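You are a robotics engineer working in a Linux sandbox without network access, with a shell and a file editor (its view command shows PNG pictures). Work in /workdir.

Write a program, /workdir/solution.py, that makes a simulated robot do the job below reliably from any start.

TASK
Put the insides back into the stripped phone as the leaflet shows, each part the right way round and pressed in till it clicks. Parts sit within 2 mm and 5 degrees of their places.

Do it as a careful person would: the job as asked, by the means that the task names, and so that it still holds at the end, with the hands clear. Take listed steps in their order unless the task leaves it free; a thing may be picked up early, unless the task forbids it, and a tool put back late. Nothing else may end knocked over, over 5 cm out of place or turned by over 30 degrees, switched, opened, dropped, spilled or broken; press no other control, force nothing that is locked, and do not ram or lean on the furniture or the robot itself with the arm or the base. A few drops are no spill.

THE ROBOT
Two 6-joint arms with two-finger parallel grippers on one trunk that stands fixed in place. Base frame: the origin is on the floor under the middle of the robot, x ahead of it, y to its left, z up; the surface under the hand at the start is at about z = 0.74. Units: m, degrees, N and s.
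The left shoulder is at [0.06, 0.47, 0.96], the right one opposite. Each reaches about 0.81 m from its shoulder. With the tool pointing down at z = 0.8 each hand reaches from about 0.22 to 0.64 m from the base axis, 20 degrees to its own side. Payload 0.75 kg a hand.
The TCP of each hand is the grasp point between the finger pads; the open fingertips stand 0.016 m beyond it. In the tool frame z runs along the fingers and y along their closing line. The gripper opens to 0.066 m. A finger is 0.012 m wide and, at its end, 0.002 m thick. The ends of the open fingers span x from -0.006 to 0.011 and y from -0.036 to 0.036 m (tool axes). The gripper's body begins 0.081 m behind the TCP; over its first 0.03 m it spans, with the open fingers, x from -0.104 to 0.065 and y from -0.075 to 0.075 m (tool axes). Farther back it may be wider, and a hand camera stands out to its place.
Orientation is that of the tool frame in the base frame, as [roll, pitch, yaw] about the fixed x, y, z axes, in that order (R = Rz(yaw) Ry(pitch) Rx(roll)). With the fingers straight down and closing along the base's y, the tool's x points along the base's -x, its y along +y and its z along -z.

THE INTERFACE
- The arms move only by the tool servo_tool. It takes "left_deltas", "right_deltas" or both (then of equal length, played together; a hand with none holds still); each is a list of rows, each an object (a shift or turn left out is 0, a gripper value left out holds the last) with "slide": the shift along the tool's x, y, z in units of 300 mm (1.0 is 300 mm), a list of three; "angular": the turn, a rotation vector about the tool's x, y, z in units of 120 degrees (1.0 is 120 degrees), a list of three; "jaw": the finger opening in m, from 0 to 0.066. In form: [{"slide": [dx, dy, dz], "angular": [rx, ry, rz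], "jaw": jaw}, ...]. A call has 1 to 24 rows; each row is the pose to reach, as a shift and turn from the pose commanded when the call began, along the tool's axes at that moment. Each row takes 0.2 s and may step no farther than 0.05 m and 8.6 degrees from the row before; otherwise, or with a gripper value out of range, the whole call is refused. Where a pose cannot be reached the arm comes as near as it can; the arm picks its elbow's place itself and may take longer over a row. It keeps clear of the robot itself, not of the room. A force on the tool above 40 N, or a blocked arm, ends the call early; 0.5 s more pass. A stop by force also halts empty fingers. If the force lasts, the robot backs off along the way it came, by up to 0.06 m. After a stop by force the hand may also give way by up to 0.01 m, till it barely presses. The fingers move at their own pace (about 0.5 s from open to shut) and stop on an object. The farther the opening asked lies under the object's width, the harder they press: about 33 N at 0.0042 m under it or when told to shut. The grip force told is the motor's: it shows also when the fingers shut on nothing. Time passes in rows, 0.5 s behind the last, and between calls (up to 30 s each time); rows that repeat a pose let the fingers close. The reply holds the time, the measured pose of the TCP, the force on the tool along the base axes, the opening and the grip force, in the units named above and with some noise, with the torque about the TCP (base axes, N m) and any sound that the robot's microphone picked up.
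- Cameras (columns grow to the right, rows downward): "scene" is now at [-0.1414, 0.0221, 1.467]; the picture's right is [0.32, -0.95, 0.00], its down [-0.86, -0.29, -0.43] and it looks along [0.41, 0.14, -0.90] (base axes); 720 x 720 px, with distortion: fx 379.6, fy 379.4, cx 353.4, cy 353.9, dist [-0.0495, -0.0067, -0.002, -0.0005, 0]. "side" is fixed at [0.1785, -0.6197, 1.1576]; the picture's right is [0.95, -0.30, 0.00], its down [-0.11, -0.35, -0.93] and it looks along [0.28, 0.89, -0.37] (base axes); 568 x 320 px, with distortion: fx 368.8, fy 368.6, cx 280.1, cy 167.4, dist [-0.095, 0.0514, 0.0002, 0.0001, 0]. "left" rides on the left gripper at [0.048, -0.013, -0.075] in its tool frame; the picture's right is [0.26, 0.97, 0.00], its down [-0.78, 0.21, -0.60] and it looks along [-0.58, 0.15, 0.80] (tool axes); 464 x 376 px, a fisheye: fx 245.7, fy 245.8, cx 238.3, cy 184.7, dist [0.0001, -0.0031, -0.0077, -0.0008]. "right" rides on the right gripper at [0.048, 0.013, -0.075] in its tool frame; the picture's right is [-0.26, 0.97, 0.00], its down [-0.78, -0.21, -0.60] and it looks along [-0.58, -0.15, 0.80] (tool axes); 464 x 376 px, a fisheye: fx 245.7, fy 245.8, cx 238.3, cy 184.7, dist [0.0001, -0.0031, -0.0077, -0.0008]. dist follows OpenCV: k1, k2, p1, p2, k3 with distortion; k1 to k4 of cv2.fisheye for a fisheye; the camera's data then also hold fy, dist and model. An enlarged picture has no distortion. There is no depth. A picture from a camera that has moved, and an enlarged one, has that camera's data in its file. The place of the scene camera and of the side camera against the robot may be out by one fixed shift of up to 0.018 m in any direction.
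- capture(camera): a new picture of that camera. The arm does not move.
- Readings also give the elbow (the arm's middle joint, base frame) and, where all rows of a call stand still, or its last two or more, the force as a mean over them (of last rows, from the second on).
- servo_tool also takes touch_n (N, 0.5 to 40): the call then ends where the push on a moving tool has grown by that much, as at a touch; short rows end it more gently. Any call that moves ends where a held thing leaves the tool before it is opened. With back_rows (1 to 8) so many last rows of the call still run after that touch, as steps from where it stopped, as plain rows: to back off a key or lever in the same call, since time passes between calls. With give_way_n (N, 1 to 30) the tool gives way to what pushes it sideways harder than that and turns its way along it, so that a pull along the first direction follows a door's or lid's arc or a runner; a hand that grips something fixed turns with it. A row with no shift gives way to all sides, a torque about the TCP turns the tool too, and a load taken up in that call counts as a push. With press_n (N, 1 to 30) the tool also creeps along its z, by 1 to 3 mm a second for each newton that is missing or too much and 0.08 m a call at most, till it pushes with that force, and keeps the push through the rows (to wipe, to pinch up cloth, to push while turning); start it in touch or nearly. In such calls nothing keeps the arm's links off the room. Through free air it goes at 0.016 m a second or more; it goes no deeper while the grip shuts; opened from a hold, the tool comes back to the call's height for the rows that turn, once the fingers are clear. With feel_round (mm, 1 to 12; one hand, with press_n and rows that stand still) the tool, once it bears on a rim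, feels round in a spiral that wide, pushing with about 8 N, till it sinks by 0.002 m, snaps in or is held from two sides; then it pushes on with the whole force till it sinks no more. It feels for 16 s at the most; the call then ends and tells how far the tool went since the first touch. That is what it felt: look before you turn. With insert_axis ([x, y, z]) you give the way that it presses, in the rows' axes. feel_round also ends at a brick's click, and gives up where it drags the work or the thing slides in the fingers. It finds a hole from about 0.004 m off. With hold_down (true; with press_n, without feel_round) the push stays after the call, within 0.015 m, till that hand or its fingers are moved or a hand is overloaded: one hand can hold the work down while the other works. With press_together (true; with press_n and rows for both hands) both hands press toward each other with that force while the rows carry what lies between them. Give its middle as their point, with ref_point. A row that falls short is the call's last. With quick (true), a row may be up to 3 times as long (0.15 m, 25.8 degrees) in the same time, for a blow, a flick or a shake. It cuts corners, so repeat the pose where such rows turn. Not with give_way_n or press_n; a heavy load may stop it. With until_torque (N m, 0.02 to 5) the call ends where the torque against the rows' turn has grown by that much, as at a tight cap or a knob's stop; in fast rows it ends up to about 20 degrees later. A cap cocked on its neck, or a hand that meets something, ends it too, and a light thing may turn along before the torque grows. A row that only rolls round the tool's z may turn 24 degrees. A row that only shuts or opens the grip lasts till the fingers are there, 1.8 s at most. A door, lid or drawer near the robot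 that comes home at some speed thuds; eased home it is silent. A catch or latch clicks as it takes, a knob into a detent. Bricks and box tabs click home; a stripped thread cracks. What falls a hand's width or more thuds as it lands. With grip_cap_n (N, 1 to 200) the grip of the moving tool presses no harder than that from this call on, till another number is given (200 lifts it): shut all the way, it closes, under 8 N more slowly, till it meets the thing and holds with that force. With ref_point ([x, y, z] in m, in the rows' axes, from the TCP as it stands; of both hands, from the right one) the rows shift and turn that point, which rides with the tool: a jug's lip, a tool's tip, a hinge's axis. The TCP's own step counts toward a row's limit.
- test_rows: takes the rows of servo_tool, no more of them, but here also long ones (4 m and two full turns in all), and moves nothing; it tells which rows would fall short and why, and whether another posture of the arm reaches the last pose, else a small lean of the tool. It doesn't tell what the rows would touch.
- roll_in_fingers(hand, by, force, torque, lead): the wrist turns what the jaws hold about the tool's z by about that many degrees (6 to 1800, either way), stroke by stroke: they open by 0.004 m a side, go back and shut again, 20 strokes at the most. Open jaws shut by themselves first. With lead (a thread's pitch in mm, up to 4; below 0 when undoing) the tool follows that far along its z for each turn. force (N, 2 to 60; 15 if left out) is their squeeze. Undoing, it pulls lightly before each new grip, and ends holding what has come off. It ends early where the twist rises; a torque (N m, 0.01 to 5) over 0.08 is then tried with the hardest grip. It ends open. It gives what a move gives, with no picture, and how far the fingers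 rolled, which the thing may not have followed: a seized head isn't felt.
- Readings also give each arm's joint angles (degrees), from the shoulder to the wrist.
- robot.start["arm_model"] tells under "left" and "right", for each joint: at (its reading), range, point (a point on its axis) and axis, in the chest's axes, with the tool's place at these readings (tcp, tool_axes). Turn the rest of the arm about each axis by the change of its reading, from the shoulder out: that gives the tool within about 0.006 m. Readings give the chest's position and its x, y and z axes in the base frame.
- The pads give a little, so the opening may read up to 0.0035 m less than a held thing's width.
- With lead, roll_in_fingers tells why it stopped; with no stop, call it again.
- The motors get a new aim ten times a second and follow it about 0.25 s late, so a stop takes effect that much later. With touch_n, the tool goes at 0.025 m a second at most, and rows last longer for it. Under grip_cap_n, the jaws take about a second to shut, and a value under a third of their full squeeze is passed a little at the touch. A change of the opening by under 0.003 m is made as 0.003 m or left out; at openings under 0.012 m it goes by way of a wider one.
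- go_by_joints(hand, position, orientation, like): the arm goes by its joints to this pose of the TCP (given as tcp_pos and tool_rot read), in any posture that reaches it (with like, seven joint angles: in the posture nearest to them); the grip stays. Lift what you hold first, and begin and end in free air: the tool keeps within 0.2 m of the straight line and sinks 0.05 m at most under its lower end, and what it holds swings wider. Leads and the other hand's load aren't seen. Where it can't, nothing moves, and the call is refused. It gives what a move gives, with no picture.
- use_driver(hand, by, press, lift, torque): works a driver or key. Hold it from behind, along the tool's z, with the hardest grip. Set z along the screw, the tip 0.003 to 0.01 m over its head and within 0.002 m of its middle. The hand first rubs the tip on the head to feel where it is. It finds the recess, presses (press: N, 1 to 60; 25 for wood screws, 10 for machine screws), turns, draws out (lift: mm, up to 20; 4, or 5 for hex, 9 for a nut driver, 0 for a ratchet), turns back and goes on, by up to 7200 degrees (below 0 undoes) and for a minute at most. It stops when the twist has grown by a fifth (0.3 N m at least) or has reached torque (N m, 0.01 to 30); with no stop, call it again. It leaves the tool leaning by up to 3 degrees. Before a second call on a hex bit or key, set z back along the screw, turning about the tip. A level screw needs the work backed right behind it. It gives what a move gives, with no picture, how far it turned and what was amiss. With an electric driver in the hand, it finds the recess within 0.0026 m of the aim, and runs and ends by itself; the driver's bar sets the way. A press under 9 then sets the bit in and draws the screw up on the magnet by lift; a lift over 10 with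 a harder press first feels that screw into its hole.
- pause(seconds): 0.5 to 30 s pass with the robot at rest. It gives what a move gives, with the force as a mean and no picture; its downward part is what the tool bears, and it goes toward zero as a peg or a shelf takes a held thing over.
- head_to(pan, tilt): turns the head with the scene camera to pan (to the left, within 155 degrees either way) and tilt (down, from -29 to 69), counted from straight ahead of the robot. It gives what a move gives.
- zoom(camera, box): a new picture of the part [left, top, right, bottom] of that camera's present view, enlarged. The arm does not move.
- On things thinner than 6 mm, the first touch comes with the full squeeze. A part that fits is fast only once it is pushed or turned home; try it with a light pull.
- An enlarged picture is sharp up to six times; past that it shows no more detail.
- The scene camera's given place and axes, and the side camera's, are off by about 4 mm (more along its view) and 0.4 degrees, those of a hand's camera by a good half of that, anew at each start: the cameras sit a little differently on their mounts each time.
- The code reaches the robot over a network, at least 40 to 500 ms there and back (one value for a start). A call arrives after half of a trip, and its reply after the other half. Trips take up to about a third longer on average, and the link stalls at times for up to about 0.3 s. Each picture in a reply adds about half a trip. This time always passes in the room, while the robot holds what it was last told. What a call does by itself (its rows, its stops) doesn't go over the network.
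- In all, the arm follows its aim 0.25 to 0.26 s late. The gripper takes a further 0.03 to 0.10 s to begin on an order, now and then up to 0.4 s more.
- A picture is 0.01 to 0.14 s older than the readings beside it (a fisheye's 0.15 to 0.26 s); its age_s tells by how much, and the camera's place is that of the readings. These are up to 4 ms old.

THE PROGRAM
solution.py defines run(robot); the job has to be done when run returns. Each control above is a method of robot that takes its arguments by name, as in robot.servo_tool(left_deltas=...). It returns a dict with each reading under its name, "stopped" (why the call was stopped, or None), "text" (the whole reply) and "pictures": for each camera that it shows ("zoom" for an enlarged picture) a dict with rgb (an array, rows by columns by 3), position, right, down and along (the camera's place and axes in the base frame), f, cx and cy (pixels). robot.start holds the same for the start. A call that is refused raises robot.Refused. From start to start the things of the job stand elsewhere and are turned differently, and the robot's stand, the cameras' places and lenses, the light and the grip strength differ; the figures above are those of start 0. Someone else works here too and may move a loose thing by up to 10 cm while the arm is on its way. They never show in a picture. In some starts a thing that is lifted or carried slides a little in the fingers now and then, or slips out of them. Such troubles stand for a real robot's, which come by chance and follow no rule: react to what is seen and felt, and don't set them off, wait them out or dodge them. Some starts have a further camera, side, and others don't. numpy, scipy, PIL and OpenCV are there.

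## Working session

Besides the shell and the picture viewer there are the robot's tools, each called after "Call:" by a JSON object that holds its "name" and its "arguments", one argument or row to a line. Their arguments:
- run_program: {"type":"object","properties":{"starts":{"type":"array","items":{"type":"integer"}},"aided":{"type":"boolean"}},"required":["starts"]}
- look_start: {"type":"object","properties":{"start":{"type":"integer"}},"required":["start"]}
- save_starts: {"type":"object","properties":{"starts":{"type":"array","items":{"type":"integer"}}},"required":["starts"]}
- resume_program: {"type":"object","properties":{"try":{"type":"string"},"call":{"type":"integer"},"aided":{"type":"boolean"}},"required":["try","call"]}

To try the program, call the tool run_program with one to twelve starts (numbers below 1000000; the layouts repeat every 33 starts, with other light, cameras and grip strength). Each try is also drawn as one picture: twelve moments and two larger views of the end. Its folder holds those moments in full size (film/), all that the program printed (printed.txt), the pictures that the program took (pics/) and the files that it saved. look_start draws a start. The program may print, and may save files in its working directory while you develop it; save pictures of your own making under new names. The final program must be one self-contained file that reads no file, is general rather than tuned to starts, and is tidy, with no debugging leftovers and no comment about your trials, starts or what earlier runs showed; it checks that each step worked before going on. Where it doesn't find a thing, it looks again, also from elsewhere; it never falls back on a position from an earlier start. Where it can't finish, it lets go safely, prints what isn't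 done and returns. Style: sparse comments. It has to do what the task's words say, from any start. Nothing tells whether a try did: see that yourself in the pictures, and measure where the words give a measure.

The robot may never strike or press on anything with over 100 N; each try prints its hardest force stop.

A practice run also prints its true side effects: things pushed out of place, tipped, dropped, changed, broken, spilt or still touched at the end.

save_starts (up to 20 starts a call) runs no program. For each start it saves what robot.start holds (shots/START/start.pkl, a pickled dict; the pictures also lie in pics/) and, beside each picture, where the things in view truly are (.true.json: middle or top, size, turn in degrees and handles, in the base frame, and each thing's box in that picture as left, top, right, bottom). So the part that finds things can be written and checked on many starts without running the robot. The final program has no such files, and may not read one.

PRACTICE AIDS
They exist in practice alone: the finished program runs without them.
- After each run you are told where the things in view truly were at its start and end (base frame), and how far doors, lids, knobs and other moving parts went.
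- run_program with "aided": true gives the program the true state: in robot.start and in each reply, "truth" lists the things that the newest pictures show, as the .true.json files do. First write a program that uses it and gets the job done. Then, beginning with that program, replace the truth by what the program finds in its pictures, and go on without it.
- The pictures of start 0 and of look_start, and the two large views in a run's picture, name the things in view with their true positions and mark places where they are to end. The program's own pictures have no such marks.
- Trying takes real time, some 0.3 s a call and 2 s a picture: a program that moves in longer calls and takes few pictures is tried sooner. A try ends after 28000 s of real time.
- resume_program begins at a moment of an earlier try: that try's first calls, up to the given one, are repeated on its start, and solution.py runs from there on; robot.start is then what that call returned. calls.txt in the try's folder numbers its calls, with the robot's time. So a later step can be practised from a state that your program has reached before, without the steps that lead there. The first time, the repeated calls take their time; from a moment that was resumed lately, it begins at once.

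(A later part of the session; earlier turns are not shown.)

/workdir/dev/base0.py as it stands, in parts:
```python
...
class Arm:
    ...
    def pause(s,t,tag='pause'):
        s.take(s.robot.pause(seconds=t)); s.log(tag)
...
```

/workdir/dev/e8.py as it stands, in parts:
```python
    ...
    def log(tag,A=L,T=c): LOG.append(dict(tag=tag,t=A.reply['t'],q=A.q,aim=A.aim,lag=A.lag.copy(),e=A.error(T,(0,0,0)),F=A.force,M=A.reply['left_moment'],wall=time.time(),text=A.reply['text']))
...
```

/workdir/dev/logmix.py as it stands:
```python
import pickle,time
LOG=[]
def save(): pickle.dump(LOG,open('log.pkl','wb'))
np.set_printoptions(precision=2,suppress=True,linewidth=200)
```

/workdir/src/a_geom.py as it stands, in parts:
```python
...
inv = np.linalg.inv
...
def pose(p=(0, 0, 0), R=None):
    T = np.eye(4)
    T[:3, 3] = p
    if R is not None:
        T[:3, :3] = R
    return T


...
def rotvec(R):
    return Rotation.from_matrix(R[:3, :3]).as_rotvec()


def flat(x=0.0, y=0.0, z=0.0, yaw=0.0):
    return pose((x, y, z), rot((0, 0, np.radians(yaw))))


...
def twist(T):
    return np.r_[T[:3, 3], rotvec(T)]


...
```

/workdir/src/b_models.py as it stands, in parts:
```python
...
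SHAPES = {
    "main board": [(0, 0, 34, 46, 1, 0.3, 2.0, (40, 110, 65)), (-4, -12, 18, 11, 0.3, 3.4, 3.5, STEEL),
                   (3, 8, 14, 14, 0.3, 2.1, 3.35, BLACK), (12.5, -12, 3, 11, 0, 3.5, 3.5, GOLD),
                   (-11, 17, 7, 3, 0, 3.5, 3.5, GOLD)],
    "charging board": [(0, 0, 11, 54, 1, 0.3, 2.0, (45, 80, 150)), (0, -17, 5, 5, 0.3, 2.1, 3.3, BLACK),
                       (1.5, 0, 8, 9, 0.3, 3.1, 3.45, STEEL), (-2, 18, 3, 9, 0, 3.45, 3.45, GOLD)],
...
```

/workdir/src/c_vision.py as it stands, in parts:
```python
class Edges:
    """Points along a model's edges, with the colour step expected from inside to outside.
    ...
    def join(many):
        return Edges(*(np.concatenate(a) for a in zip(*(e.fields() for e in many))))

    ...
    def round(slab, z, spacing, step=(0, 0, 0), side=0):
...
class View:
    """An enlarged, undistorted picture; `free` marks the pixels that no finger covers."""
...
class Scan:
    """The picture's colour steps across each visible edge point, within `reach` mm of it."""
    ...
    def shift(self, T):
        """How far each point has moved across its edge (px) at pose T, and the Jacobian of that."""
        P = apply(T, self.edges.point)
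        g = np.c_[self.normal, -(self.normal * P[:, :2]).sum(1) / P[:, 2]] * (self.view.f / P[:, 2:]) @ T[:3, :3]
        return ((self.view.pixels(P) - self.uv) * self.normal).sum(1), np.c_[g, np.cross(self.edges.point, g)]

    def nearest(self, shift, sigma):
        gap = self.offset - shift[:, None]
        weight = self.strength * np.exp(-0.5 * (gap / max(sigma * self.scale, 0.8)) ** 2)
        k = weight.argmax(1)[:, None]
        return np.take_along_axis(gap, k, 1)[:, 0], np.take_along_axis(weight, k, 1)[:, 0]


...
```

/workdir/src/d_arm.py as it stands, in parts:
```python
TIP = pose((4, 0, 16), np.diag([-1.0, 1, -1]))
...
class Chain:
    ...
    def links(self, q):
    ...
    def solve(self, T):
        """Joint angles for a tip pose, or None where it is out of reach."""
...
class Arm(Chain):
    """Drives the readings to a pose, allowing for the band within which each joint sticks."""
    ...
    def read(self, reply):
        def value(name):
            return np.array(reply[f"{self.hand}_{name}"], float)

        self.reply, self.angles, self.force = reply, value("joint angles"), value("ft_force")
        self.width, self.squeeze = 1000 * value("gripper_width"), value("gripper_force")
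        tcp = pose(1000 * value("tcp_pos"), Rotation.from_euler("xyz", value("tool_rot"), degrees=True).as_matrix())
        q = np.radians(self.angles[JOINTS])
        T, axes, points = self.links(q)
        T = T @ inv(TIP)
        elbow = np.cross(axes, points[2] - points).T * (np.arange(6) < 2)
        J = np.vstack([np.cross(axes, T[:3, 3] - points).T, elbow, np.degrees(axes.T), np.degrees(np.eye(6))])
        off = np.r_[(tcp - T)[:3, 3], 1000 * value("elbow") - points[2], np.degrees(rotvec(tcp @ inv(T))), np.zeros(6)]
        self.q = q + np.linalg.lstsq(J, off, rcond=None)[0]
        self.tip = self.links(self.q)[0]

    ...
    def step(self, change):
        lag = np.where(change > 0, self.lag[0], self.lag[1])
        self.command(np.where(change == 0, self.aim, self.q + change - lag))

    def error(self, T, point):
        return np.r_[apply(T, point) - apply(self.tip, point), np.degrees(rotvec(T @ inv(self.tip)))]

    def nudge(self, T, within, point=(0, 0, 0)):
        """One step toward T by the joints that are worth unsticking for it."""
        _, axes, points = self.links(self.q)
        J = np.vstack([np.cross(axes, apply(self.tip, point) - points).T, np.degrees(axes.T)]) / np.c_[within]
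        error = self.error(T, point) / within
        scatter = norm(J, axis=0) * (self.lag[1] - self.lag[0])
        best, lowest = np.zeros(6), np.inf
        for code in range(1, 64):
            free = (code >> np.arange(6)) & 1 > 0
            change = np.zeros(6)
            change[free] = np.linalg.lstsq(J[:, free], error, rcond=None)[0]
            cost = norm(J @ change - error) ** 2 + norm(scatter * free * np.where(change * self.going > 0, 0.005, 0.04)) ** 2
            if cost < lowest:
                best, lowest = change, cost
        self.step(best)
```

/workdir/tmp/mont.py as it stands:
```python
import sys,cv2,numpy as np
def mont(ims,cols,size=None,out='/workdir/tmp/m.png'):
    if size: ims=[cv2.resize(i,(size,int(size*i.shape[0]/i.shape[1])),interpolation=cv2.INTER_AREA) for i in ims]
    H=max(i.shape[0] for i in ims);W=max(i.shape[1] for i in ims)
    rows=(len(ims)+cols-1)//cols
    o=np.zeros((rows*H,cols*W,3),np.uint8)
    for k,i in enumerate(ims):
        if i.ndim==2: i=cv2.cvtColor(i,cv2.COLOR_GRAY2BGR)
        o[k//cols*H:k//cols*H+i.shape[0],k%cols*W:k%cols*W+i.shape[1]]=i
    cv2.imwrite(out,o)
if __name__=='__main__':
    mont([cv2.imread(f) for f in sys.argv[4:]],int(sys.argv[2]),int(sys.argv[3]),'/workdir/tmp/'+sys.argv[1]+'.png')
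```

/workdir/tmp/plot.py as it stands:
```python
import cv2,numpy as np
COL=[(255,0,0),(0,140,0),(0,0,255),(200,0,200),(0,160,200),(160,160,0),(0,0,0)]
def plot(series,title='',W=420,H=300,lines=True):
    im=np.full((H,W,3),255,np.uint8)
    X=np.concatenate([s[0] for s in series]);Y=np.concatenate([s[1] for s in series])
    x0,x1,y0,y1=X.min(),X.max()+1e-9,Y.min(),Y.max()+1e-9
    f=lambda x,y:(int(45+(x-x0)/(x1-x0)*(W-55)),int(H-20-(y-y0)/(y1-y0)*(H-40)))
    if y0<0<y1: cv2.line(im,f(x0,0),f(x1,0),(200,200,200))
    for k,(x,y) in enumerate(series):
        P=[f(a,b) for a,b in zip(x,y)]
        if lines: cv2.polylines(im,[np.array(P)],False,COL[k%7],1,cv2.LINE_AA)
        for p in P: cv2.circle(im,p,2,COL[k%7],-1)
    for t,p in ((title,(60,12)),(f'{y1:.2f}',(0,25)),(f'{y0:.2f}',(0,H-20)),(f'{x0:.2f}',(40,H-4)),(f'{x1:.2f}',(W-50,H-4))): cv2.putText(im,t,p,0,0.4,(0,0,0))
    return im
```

View /workdir/tmp/m.png

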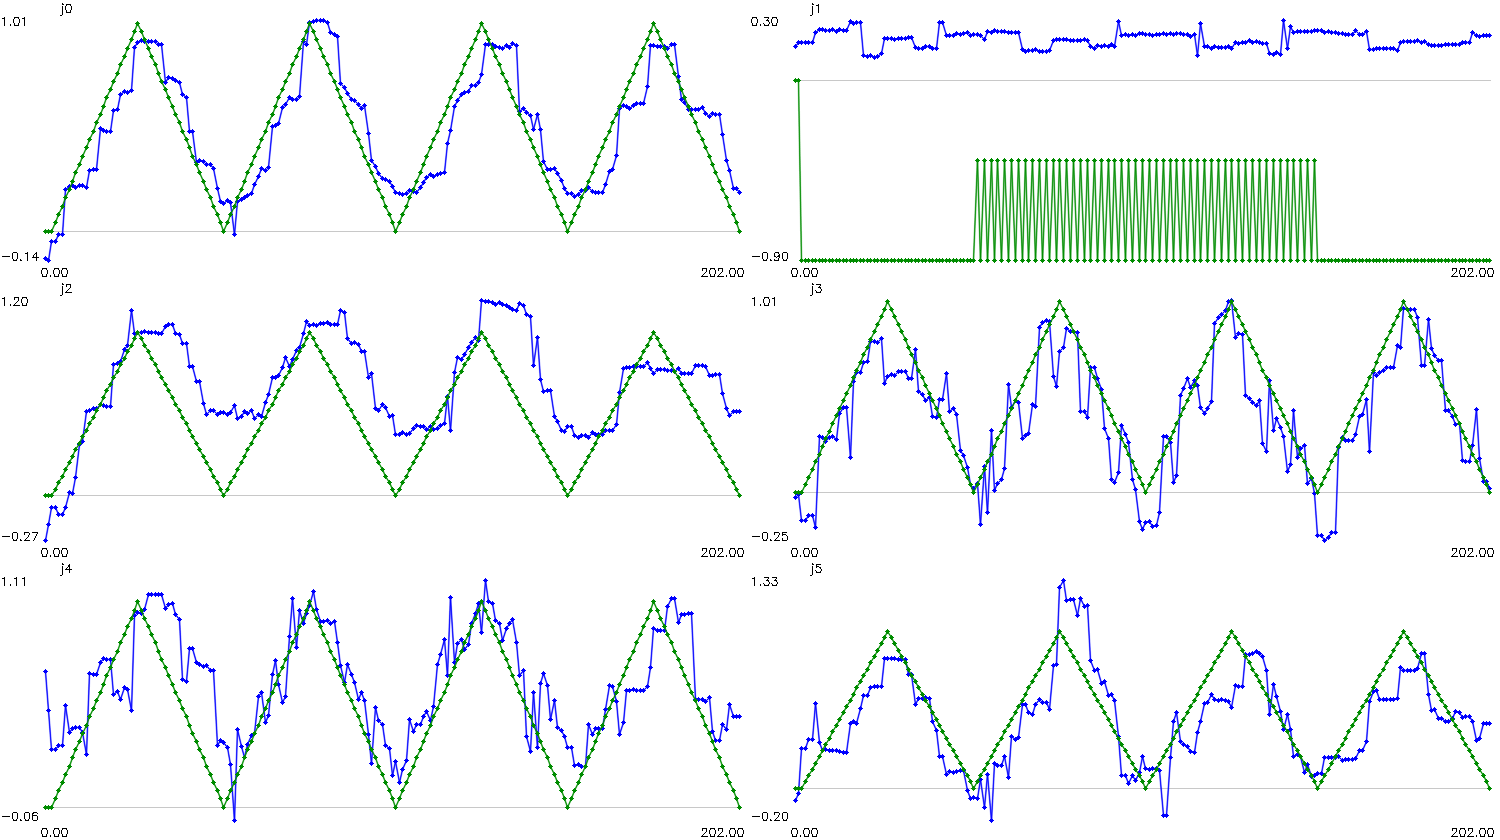

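```bash
cd /workdir/tmp && python3 - <<'E'
import pickle,numpy as np,re
L=pickle.load(open('../runs/014_start0/log.pkl','rb'))
for l in L[153:203:1]:
    t=dict(x.split(': ',1) for x in l['text'].split('\n') if ': ' in x)
    print(t['left_tcp_pos'],t['left_tool_rot'],t['left_joint angles'],t['left_elbow'])
E
```

```text
[0.419, 0.3191, 0.8116] [179.9, -0.5, -179.9] [22.7, 22.6, 0.0, 110.0, 0.2, 48.0, 22.7] [0.2172, 0.4039, 1.2141]
[0.4197, 0.319, 0.8119] [-180.0, -0.3, -179.8] [22.7, 22.6, 0.0, 110.0, 0.2, 47.9, 22.8] [0.2172, 0.4039, 1.2141]
[0.4197, 0.3189, 0.8119] [-180.0, -0.3, -179.8] [22.7, 22.6, 0.0, 109.9, 0.2, 47.9, 22.8] [0.2172, 0.4039, 1.2141]
[0.4196, 0.3187, 0.8119] [-180.0, -0.3, -179.8] [22.8, 22.6, 0.0, 110.0, 0.2, 47.9, 22.8] [0.2172, 0.4039, 1.2141]
[0.4196, 0.3187, 0.8119] [-180.0, -0.3, -179.8] [22.8, 22.6, 0.0, 110.0, 0.2, 47.9, 22.8] [0.2172, 0.4039, 1.2141]
[0.4185, 0.3178, 0.812] [-179.8, -0.6, -179.5] [22.8, 22.6, 0.0, 109.9, 0.6, 48.0, 22.8] [0.2172, 0.4039, 1.2141]
[0.4185, 0.3178, 0.8119] [-179.7, -0.6, -179.5] [22.8, 22.6, 0.0, 110.0, 0.7, 48.0, 22.8] [0.2172, 0.4039, 1.2141]
[0.4185, 0.3179, 0.812] [-179.7, -0.6, -179.5] [22.8, 22.6, 0.0, 110.0, 0.7, 48.0, 22.8] [0.2172, 0.4039, 1.2141]
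[0.4185, 0.3179, 0.812] [-179.7, -0.6, -179.5] [22.8, 22.6, 0.0, 110.0, 0.7, 48.0, 22.8] [0.2172, 0.4039, 1.2141]
[0.4185, 0.3179, 0.812] [-179.7, -0.6, -179.5] [22.8, 22.6, 0.0, 110.0, 0.7, 48.0, 22.8] [0.2172, 0.4039, 1.2141]
[0.4179, 0.3177, 0.8117] [-179.8, -0.8, -179.5] [22.8, 22.6, 0.0, 110.0, 0.6, 48.2, 22.8] [0.2172, 0.4039, 1.2141]
[0.4172, 0.3172, 0.8119] [-179.8, -0.8, -179.5] [22.9, 22.6, 0.0, 110.0, 0.6, 48.2, 22.9] [0.2172, 0.4039, 1.2141]
[0.4172, 0.3171, 0.8119] [-179.8, -0.8, -179.5] [22.9, 22.6, 0.0, 110.0, 0.6, 48.2, 22.9] [0.2172, 0.4039, 1.2141]
[0.4169, 0.3164, 0.8116] [-179.9, -0.8, -179.5] [23.0, 22.6, 0.0, 110.0, 0.6, 48.2, 23.0] [0.2172, 0.4039, 1.2141]
[0.4162, 0.3161, 0.8113] [-179.9, -0.9, -179.5] [23.1, 22.6, 0.0, 110.1, 0.7, 48.2, 23.1] [0.2159, 0.403, 1.214]
[0.4146, 0.3155, 0.8108] [-179.7, -1.2, -179.2] [23.1, 22.6, 0.0, 110.2, 1.1, 48.2, 23.2] [0.2159, 0.403, 1.214]
[0.4141, 0.3158, 0.8107] [-179.8, -1.4, -179.2] [23.1, 22.6, 0.0, 110.2, 1.1, 48.4, 23.2] [0.2159, 0.403, 1.214]
[0.4141, 0.3158, 0.8107] [-179.8, -1.4, -179.2] [23.1, 22.5, 0.0, 110.2, 1.1, 48.4, 23.1] [0.2159, 0.403, 1.214]
[0.414, 0.3157, 0.8107] [-179.8, -1.4, -179.2] [23.2, 22.5, 0.0, 110.2, 1.1, 48.4, 23.1] [0.2159, 0.403, 1.214]
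[0.414, 0.3156, 0.8107] [-179.8, -1.4, -179.2] [23.2, 22.5, 0.0, 110.2, 1.1, 48.4, 23.1] [0.2159, 0.403, 1.214]
[0.414, 0.3156, 0.8107] [-179.8, -1.4, -179.2] [23.2, 22.5, 0.0, 110.2, 1.1, 48.4, 23.1] [0.2159, 0.403, 1.214]
[0.414, 0.3156, 0.8107] [-179.8, -1.4, -179.2] [23.2, 22.5, 0.0, 110.2, 1.1, 48.4, 23.1] [0.2159, 0.403, 1.214]
[0.4134, 0.3148, 0.8107] [-179.8, -1.4, -179.3] [23.3, 22.5, 0.0, 110.3, 1.1, 48.4, 23.2] [0.2159, 0.403, 1.214]
[0.4127, 0.3138, 0.8106] [-179.7, -1.4, -179.2] [23.4, 22.5, 0.0, 110.3, 1.2, 48.5, 23.3] [0.216, 0.402, 1.2142]
[0.4121, 0.3135, 0.8107] [-179.6, -1.7, -179.1] [23.4, 22.5, 0.0, 110.3, 1.4, 48.7, 23.3] [0.216, 0.402, 1.2142]
[0.412, 0.3136, 0.8106] [-179.6, -1.7, -179.1] [23.4, 22.5, 0.0, 110.3, 1.4, 48.7, 23.3] [0.216, 0.402, 1.2142]
[0.412, 0.3136, 0.8106] [-179.6, -1.7, -179.1] [23.4, 22.5, 0.0, 110.3, 1.4, 48.7, 23.3] [0.216, 0.402, 1.2142]
[0.412, 0.3136, 0.8106] [-179.6, -1.7, -179.1] [23.4, 22.5, 0.0, 110.3, 1.4, 48.7, 23.3] [0.216, 0.402, 1.2142]
[0.4117, 0.3139, 0.8106] [-179.7, -1.8, -179.1] [23.4, 22.6, 0.0, 110.3, 1.4, 48.8, 23.3] [0.216, 0.402, 1.2142]
[0.4118, 0.3144, 0.8107] [-179.9, -1.7, -179.2] [23.4, 22.5, 0.0, 110.3, 1.1, 48.8, 23.4] [0.216, 0.402, 1.2142]
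[0.4118, 0.3144, 0.8107] [-179.9, -1.7, -179.2] [23.4, 22.6, 0.0, 110.3, 1.1, 48.8, 23.4] [0.216, 0.402, 1.2142]
[0.4122, 0.3145, 0.8107] [-179.8, -1.6, -179.3] [23.4, 22.6, 0.0, 110.3, 1.1, 48.7, 23.3] [0.2161, 0.403, 1.2139]
[0.4128, 0.3156, 0.8109] [-179.8, -1.6, -179.3] [23.2, 22.6, 0.0, 110.3, 1.1, 48.7, 23.1] [0.2161, 0.403, 1.2139]
[0.4129, 0.3158, 0.8109] [-179.8, -1.6, -179.3] [23.2, 22.6, 0.0, 110.3, 1.1, 48.7, 23.1] [0.2161, 0.403, 1.2139]
[0.413, 0.3161, 0.8109] [-179.8, -1.6, -179.3] [23.1, 22.6, 0.0, 110.3, 1.1, 48.7, 23.0] [0.2161, 0.403, 1.2139]
[0.413, 0.3161, 0.8109] [-179.8, -1.6, -179.3] [23.1, 22.6, 0.0, 110.3, 1.1, 48.7, 23.0] [0.2161, 0.403, 1.2139]
[0.4143, 0.3163, 0.8106] [-179.9, -1.2, -179.5] [23.1, 22.6, 0.0, 110.3, 0.9, 48.3, 23.0] [0.2161, 0.403, 1.2139]
[0.4143, 0.3163, 0.8106] [-179.9, -1.2, -179.5] [23.1, 22.6, 0.0, 110.3, 0.9, 48.3, 23.0] [0.2161, 0.403, 1.2139]
[0.4143, 0.3163, 0.8106] [-179.9, -1.2, -179.5] [23.1, 22.6, 0.0, 110.3, 0.8, 48.3, 23.0] [0.2161, 0.403, 1.2139]
[0.4145, 0.3166, 0.8106] [-179.9, -1.2, -179.4] [23.1, 22.6, 0.0, 110.3, 0.8, 48.3, 23.0] [0.2161, 0.403, 1.2139]
[0.4148, 0.3166, 0.8108] [-179.8, -1.2, -179.4] [23.1, 22.6, 0.0, 110.2, 0.8, 48.3, 23.0] [0.2161, 0.403, 1.2139]
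[0.4155, 0.3167, 0.8107] [-179.9, -1.0, -179.6] [23.1, 22.6, 0.0, 110.2, 0.6, 48.2, 23.0] [0.2161, 0.403, 1.2139]
[0.4156, 0.3167, 0.8107] [-179.9, -1.0, -179.6] [23.1, 22.6, 0.0, 110.2, 0.6, 48.1, 23.0] [0.2161, 0.403, 1.2139]
[0.4156, 0.3167, 0.8107] [-179.9, -1.0, -179.6] [23.1, 22.6, 0.0, 110.2, 0.6, 48.1, 23.0] [0.2161, 0.403, 1.2139]
[0.4161, 0.3169, 0.8109] [-179.9, -0.9, -179.5] [23.0, 22.6, 0.0, 110.2, 0.6, 48.1, 23.0] [0.2168, 0.4032, 1.214]
[0.4169, 0.3168, 0.8113] [-179.9, -0.8, -179.5] [23.0, 22.6, 0.0, 110.1, 0.6, 48.1, 23.0] [0.217, 0.404, 1.214]
[0.4172, 0.3178, 0.8116] [-180.0, -0.8, -179.6] [22.9, 22.6, 0.0, 110.0, 0.4, 48.1, 23.0] [0.217, 0.404, 1.214]
[0.4176, 0.3187, 0.8114] [-180.0, -0.8, -179.4] [22.8, 22.6, 0.0, 110.0, 0.4, 48.1, 23.0] [0.217, 0.404, 1.214]
[0.4176, 0.3187, 0.8114] [-180.0, -0.8, -179.4] [22.8, 22.6, 0.0, 110.0, 0.4, 48.1, 23.0] [0.217, 0.404, 1.214]
[0.4177, 0.3189, 0.8114] [-180.0, -0.8, -179.4] [22.8, 22.6, 0.0, 110.0, 0.4, 48.1, 23.0] [0.217, 0.404, 1.214]
```

```bash
cd /workdir && python3 - <<'E'
s=open('src/d_arm.py').read()
s=s.replace("""        elbow = np.cross(axes, points[2] - points).T * (np.arange(6) < 2)
""","").replace(".T, elbow, np.degrees",".T, np.degrees").replace(""" 1000 * value("elbow") - points[2],""","")
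open('src/d_arm.py','w').write(s)
E
cd tmp && cat > a8.py <<'E'
import pickle,numpy as np,sys,json
from plot import plot
from mont import mont
exec(open('../src/a_geom.py').read());exec(open('../src/d_arm.py').read())
class Rb: start=pickle.load(open('/workdir/shots/0/start.pkl','rb'))
A=Arm(Rb,'left')
L=sum((pickle.load(open(d+'/log.pkl','rb')) for d in sys.argv[1:]),[])
for l in L:
    t={k:json.loads(v) for k,v in (x.split(': ',1) for x in l['text'].split('\n') if x.startswith('left'))}
    A.read(t);l['q']=A.q
q=np.degrees([l['q'] for l in L]);c=np.degrees([l['aim'] for l in L]);k=np.arange(len(L))
ims=[plot([(k,q[:,j]-c[0,j]),(k,c[:,j]-c[0,j])],f'j{j}',W=1500,H=210) for j in range(6)]
mont(ims,1)
E
python3 a8.py ../runs/013_start0 ../runs/014_start0
```

```text
(no output)
```

View /workdir/tmp/m.png

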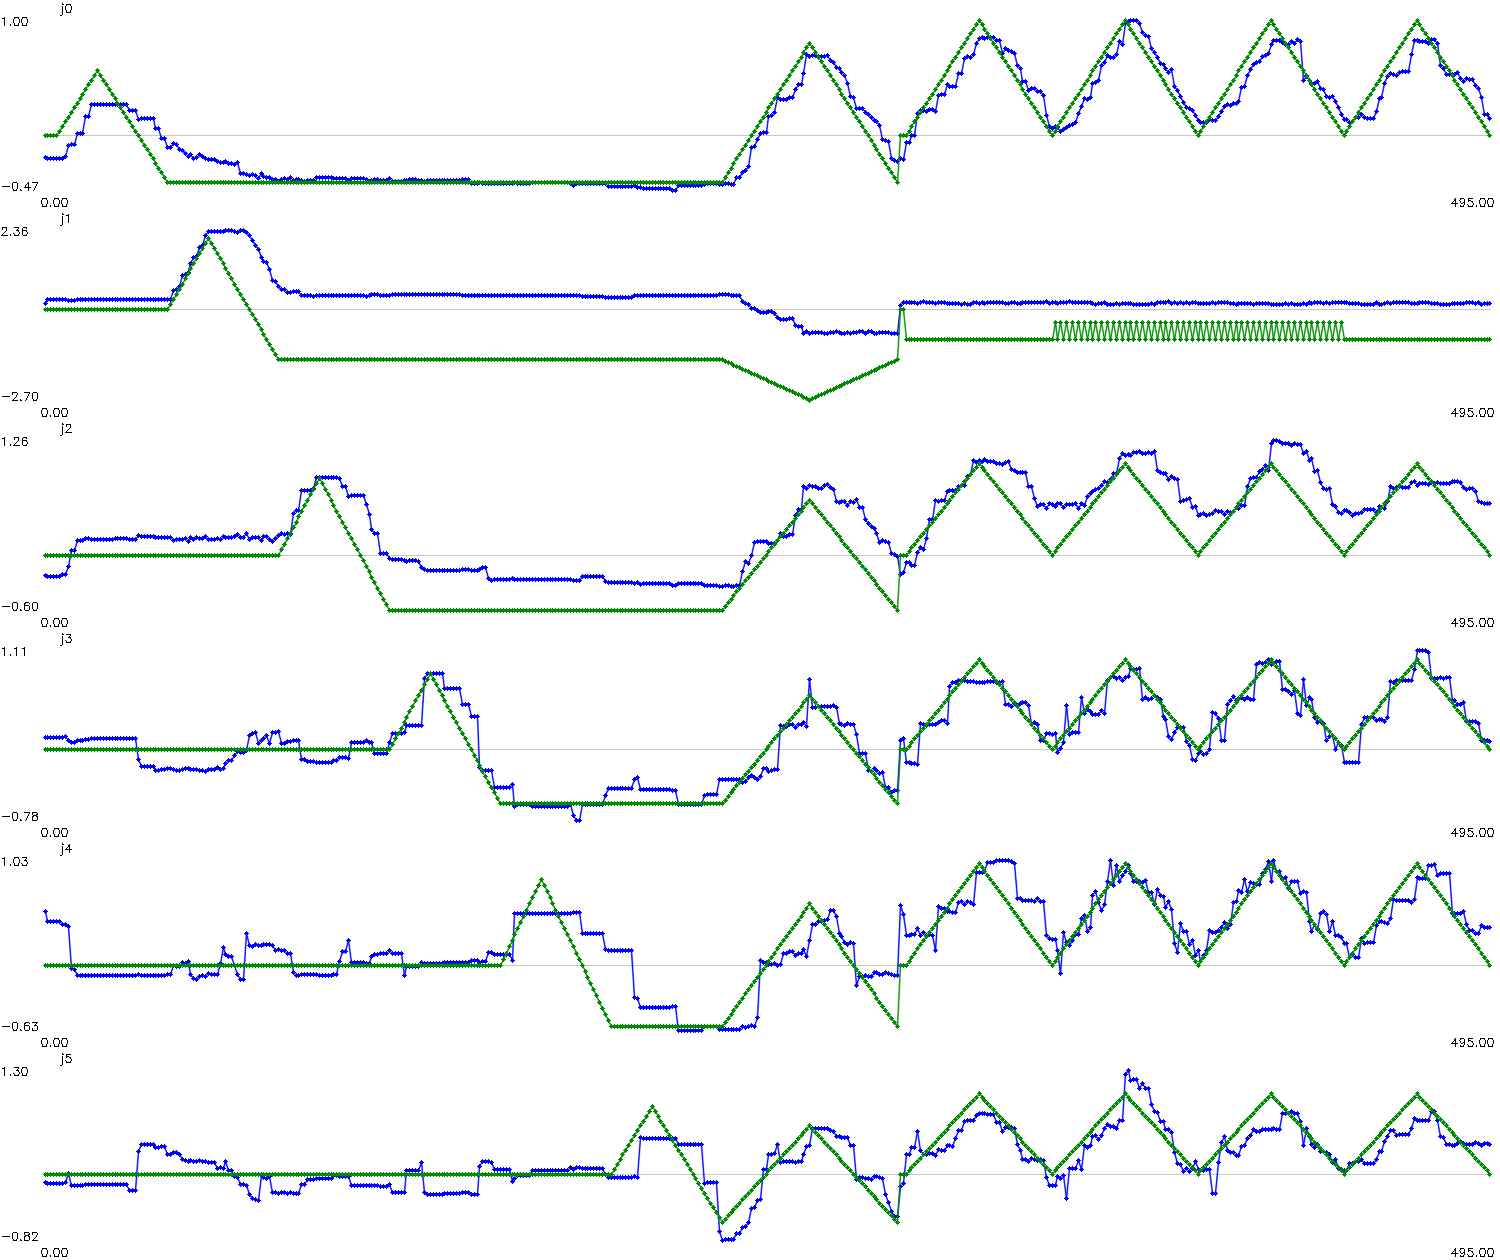

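```bash
cd /workdir && cat > dev/e8.py <<'E'
def run(robot):
    L,R=Arm(robot,'left'),Arm(robot,'right')
    R.step(R.solve(flat(330,-350,980))-R.q)
    c=flat(460,130,800)
    def log(tag,A=L,T=c): LOG.append(dict(tag=tag,t=A.reply['t'],q=A.q,aim=A.aim,lag=A.lag.copy(),e=A.error(T,(0,0,0)),F=A.force,M=A.reply['left_moment'],wall=time.time(),text=A.reply['text']))
    L.step(L.solve(c)-L.q);log('far')
    L.read(robot.pause(seconds=1));log('pause')
    def cmd(aims):
        Ds=[inv(L.links(L.aim)[0]@inv(TIP))@L.links(a)[0]@inv(TIP) for a in aims]
        L.read(robot.servo_tool(left_deltas=[dict(slide=list(D[:3,3]/300),angular=list(np.degrees(rotvec(D))/120)) for D in Ds]))
        L.aim=aims[-1]
    cmd([L.aim-np.radians([0,.9,0,0,0,0])]);log('x')
    W=np.radians([0,.5,0,0,0,0])
    for mode in ('plain','rep','wig','arm','wrist','big'):
        for k,s in enumerate([1]*25+[-1]*25):
            a=L.aim+s*np.radians({'arm':[.04,0,.04,0,0,0],'wrist':[0,0,0,.04,.04,0],'big':[.15,0,-.15,-.15,.15,.15]}.get(mode,[.04,0,.04,.04,.04,.04]))
            cmd({'rep':[a]*3,'wig':[a-W,a]}.get(mode,[a]));log(mode)
    save()
E
cat src/a_geom.py src/d_arm.py dev/logmix.py dev/e8.py > solution.py; sed -i 's/(k,q\[:,j\]-c\[0,j\]),(k,c\[:,j\]-c\[0,j\])/(k,q[:,j]-c[:,j]),(k,np.clip(c[:,j]-c[0,j],-1,1)*.2)/' tmp/a8.py
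```

```text
(no output)
```

Call:
{"name": "run_program", "arguments": {
  "starts": [0],
  "aided": true
}}

```text
start 0: the program ran to its end; ended at 267 s after 304 calls; force stops 0; side effects: none; picture: runs/015_start0/film.png
truly, at the start (base frame, m): main board middle [0.423, 0.318, 0.755], turned -85.0 degrees; charging board middle [0.404, -0.053, 0.755], turned -86.0 degrees; earpiece middle [0.415, 0.403, 0.755], turned -85.0 degrees; front camera middle [0.418, 0.368, 0.756], turned -85.0 degrees; main camera middle [0.344, 0.302, 0.757], turned -85.0 degrees; wide camera middle [0.336, 0.391, 0.756], turned -85.0 degrees; zoom camera middle [0.34, 0.346, 0.756], turned 5.0 degrees; loudspeaker middle [0.324, -0.061, 0.755], turned -86.0 degrees; vibration motor middle [0.327, -0.106, 0.755], turned 4.0 degrees; phone battery middle [0.409, -0.127, 0.755], turned -86.0 degrees; board shield middle [0.502, 0.325, 0.754], turned -85.0 degrees; speaker cover middle [0.33, -0.15, 0.754], turned -86.0 degrees; charging coil middle [0.496, 0.395, 0.754], turned -85.0 degrees; stripped phone frame middle [0.44, 0.13, 0.764], turned -86.0 degrees; short parts rest middle [0.372, -0.103, 0.747], turned -86.0 degrees; long parts rest middle [0.419, 0.354, 0.747], turned -85.0 degrees
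truly, at the end (base frame, m): main board middle [0.423, 0.318, 0.755], turned -85.0 degrees; charging board middle [0.404, -0.053, 0.755], turned -86.0 degrees; earpiece middle [0.415, 0.403, 0.755], turned -85.0 degrees; front camera middle [0.418, 0.368, 0.756], turned -85.0 degrees; main camera middle [0.344, 0.302, 0.757], turned -85.0 degrees; wide camera middle [0.336, 0.391, 0.756], turned -85.0 degrees; zoom camera middle [0.34, 0.346, 0.756], turned 5.0 degrees; loudspeaker middle [0.324, -0.061, 0.755], turned -86.0 degrees; vibration motor middle [0.327, -0.106, 0.755], turned 4.0 degrees; phone battery middle [0.409, -0.127, 0.755], turned -86.0 degrees; board shield middle [0.502, 0.325, 0.754], turned -85.0 degrees; speaker cover middle [0.33, -0.15, 0.754], turned -86.0 degrees; charging coil middle [0.496, 0.395, 0.754], turned -85.0 degrees; stripped phone frame middle [0.44, 0.13, 0.764], turned -86.0 degrees; leaflet middle [0.7, 0.099, 0.871], turned -89.0 degrees; long parts rest middle [0.419, 0.354, 0.747], turned -85.0 degrees
```

```bash
cd /workdir/tmp && python3 a8.py ../runs/015_start0
```

```text
(no output)
```

View /workdir/tmp/m.png

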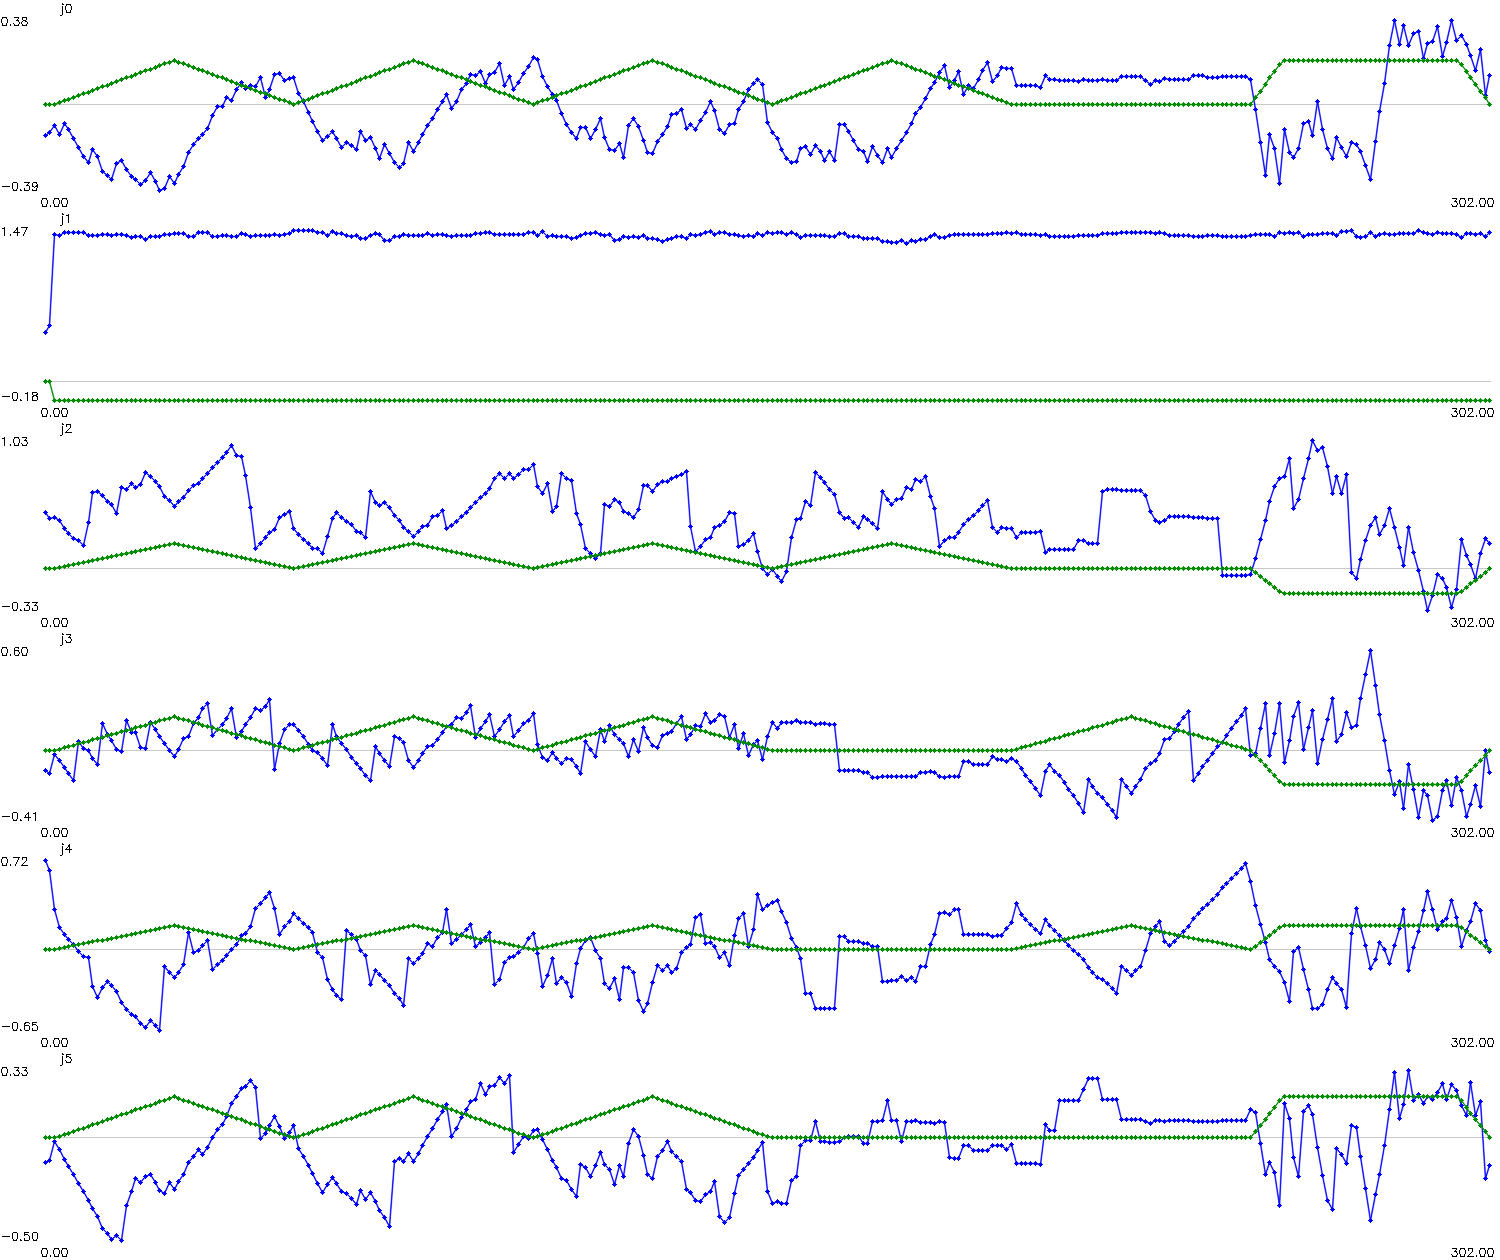

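```bash
cd /workdir && python3 - <<'E'
s=open('src/b_models.py').read()
s+='''
# The leaflet's order, and each part's place in the phone's frame.
PLACES = {
    "main board": (-45, -9.5), "charging board": (67, 0), "front camera": (-68.5, -22), "earpiece": (-68.5, 1),
    "main camera": (-65, 24.5), "wide camera": (-49, 24.5), "zoom camera": (-34.5, 24.5),
    "vibration motor": (53, 19), "loudspeaker": (53, -15), "battery": (9.5, 0),
    "charging coil": (9.5, 0), "speaker cover": (60, 0), "board shield": (-45, -9.5),
}
COVERS = ("charging coil", "speaker cover", "board shield")
FLOOR, RIBS, RIM = 3.0, 4.8, 7.5
'''
open('src/b_models.py','w').write(s)
E
cat > src/c_wmodels.py <<'E'
def phone_model():
    edges = [Edges.round((*at, *np.add(SHAPES[name][0][2:4], 0.7), 0), RIBS, 1, (1, 1, 1))
             for name, at in PLACES.items() if name not in COVERS]
    edges += [Edges.round((0, 0, 152, 74, 5), RIM, 1, (1, -2, 0)), Edges.round((0, 0, 147.85, 68.9, 3), RIM, 1),
              Edges.round((0, 0, 189.5, 111.6, 6), -0.5, 3)]
    for a in (-1, 1):
        edges += [Edges.round((55 * a, 44.2 * b, 23.8, 11.4, 1), 5, 1, (-1, 0, 0)) for b in (-1, 1)]
        edges += [Edges.round((83 * a, 0, 11.8, 39.9, 1), 5, 1, (-1, 0, 0)),
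                  Edges.round((107.4 * a, 0, 9.2, 9.2, 9), -14, 1, (-1, -1, -1))]
    boxes = [((-75.9, -36.9, 0), (75.9, -34.6, 7.4)), ((-75.9, 34.6, 0), (75.9, 36.9, 7.4)),
             ((-75.9, -36.9, 0), (-74.1, 36.9, 7.4)), ((74.1, -36.9, 0), (75.9, 36.9, 7.4)),
             ((-94, -54, -20), (94, 54, -1))]
    return Edges.join(edges), boxes
E
cat > dev/e8.py <<'E'
def run(robot):
    L,R=Arm(robot,'left'),Arm(robot,'right')
    R.step(R.solve(flat(330,-350,980))-R.q)
    c=flat(460,130,800)
    def log(tag,A=L,T=c): LOG.append(dict(tag=tag,t=A.reply['t'],q=A.q,tip=A.tip,aim=A.aim,F=A.force,M=A.reply['left_moment'],wall=time.time(),text=A.reply['text']))
    L.step(L.solve(c)-L.q)
    L.read(robot.pause(seconds=1))
    def cmd(aims):
        Ds=[inv(L.links(L.aim)[0]@inv(TIP))@L.links(a)[0]@inv(TIP) for a in aims]
        L.read(robot.servo_tool(left_deltas=[dict(slide=list(D[:3,3]/300),angular=list(np.degrees(rotvec(D))/120)) for D in Ds]))
        L.aim=aims[-1]
    cmd([L.aim-np.radians([0,.9,0,0,0,0])])
    for mode in ('plain','wrist','big'):
        for k,s in enumerate([1]*20+[-1]*20):
            a=L.aim+s*np.radians({'arm':[.04,0,.04,0,0,0],'wrist':[0,0,0,.04,.04,0],'big':[.15,0,-.15,-.15,.15,.15]}.get(mode,[.04,0,.04,.04,.04,.04]))
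            cmd([a]);time.sleep(.4);log(mode);LOG[-1]['pic']=robot.zoom(camera='left',box=[130,10,340,170])['pictures']['zoom']
    save()
E
cat src/a_geom.py src/d_arm.py dev/logmix.py dev/e8.py > solution.py
```

```text
(no output)
```

Call:
{"name": "run_program", "arguments": {
  "starts": [0],
  "aided": true
}}

```text
start 0: the program ran to its end; ended at 156 s after 244 calls; force stops 0; side effects: none; picture: runs/016_start0/film.png
truly, at the start (base frame, m): main board middle [0.423, 0.318, 0.755], turned -85.0 degrees; charging board middle [0.404, -0.053, 0.755], turned -86.0 degrees; earpiece middle [0.415, 0.403, 0.755], turned -85.0 degrees; front camera middle [0.418, 0.368, 0.756], turned -85.0 degrees; main camera middle [0.344, 0.302, 0.757], turned -85.0 degrees; wide camera middle [0.336, 0.391, 0.756], turned -85.0 degrees; zoom camera middle [0.34, 0.346, 0.756], turned 5.0 degrees; loudspeaker middle [0.324, -0.061, 0.755], turned -86.0 degrees; vibration motor middle [0.327, -0.106, 0.755], turned 4.0 degrees; phone battery middle [0.409, -0.127, 0.755], turned -86.0 degrees; board shield middle [0.502, 0.325, 0.754], turned -85.0 degrees; speaker cover middle [0.33, -0.15, 0.754], turned -86.0 degrees; charging coil middle [0.496, 0.395, 0.754], turned -85.0 degrees; stripped phone frame middle [0.44, 0.13, 0.764], turned -86.0 degrees; short parts rest middle [0.372, -0.103, 0.747], turned -86.0 degrees; long parts rest middle [0.419, 0.354, 0.747], turned -85.0 degrees
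truly, at the end (base frame, m): main board middle [0.423, 0.318, 0.755], turned -85.0 degrees; charging board middle [0.404, -0.053, 0.755], turned -86.0 degrees; earpiece middle [0.415, 0.403, 0.755], turned -85.0 degrees; front camera middle [0.418, 0.368, 0.756], turned -85.0 degrees; main camera middle [0.344, 0.302, 0.757], turned -85.0 degrees; wide camera middle [0.336, 0.391, 0.756], turned -85.0 degrees; zoom camera middle [0.34, 0.346, 0.756], turned 5.0 degrees; loudspeaker middle [0.324, -0.061, 0.755], turned -86.0 degrees; vibration motor middle [0.327, -0.106, 0.755], turned 4.0 degrees; phone battery middle [0.409, -0.127, 0.755], turned -86.0 degrees; board shield middle [0.502, 0.325, 0.754], turned -85.0 degrees; speaker cover middle [0.33, -0.15, 0.754], turned -86.0 degrees; charging coil middle [0.496, 0.395, 0.754], turned -85.0 degrees; stripped phone frame middle [0.44, 0.13, 0.764], turned -86.0 degrees; leaflet middle [0.7, 0.099, 0.871], turned -89.0 degrees; long parts rest middle [0.419, 0.354, 0.747], turned -85.0 degrees
```

```bash
cd /workdir/tmp && cat > lib.py <<'E'
import pickle,glob,sys
for _f in sorted(glob.glob('/workdir/src/*.py')): exec(open(_f).read())
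from mont import mont
from plot import plot
np.set_printoptions(precision=2,suppress=True,linewidth=200)
def campic(p): return pose(np.array(p['position'])*1000,Rotation.from_matrix(np.c_[p['right'],p['down'],p['along']]).as_matrix())
def draw(v,E,T,k=1,im=None):
    if im is None: im=cv2.resize(np.ascontiguousarray(v.rgb[...,::-1]),None,fx=k,fy=k)
    s=Scan(v,E,T,.5)
    if len(s.index):
      w=s.nearest(s.shift(T)[0],.12)[1]
      for u,ww in zip(s.uv,w): cv2.circle(im,tuple((((u+.5)*k-.5)*16).astype(int)),12,(0,255,0) if ww>.2 else (0,0,255),-1,cv2.LINE_AA,4)
    return im
def tw(T): return twist(T)*[1,1,1,57.3,57.3,57.3]
class Rb:
    def __init__(s,n): s.start=pickle.load(open(f'/workdir/shots/{n}/start.pkl','rb'))
E
cat > a10.py <<'E'
from lib import *
L=pickle.load(open('../runs/016_start0/log.pkl','rb'));A=Arm(Rb(0),'left')
E,B=phone_model();P=flat(440,130,760,-86)
rs=np.random.default_rng(0)
v=View(L[0]['pic']);T0=inv(campic(L[0]['pic']))@P
best=max((Fit([v],E[::3],T0@flat(*rs.normal(0,5,3)),5,(20,20,20,4,4,4)) for _ in range(40)),key=lambda f:f.share)
Pr=campic(L[0]['pic'])@Fit([v],E,best.T,1.2,(20,20,20,4,4,4)).T;M=inv(L[0]['tip'])@campic(L[0]['pic'])
tr=[];rd=[];cm=[]
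for l in L:
    f=Fit([View(l['pic'])],E,inv(campic(l['pic']))@Pr,2,(20,20,20,4,4,4))
    G=Pr@inv(f.T)@inv(M);z=inv(L[0]['tip'])
    tr.append(tw(z@G));rd.append(tw(z@campic(l['pic'])@inv(M)));cm.append(tw(z@l['tip']))
tr,rd,cm=map(np.array,(tr,rd,cm));k=np.arange(len(L))
mont([plot([(k,tr[:,j]),(k,rd[:,j]),(k,cm[:,j])] if j>2 else [(k,tr[:,j]-rd[:,j]),(k,tr[:,j]-cm[:,j]),(k,tr[:,j]/5)],'xyzabc'[j],W=1500,H=210) for j in range(6)],1)
E
python3 a10.py
```

```text
(no output)
```

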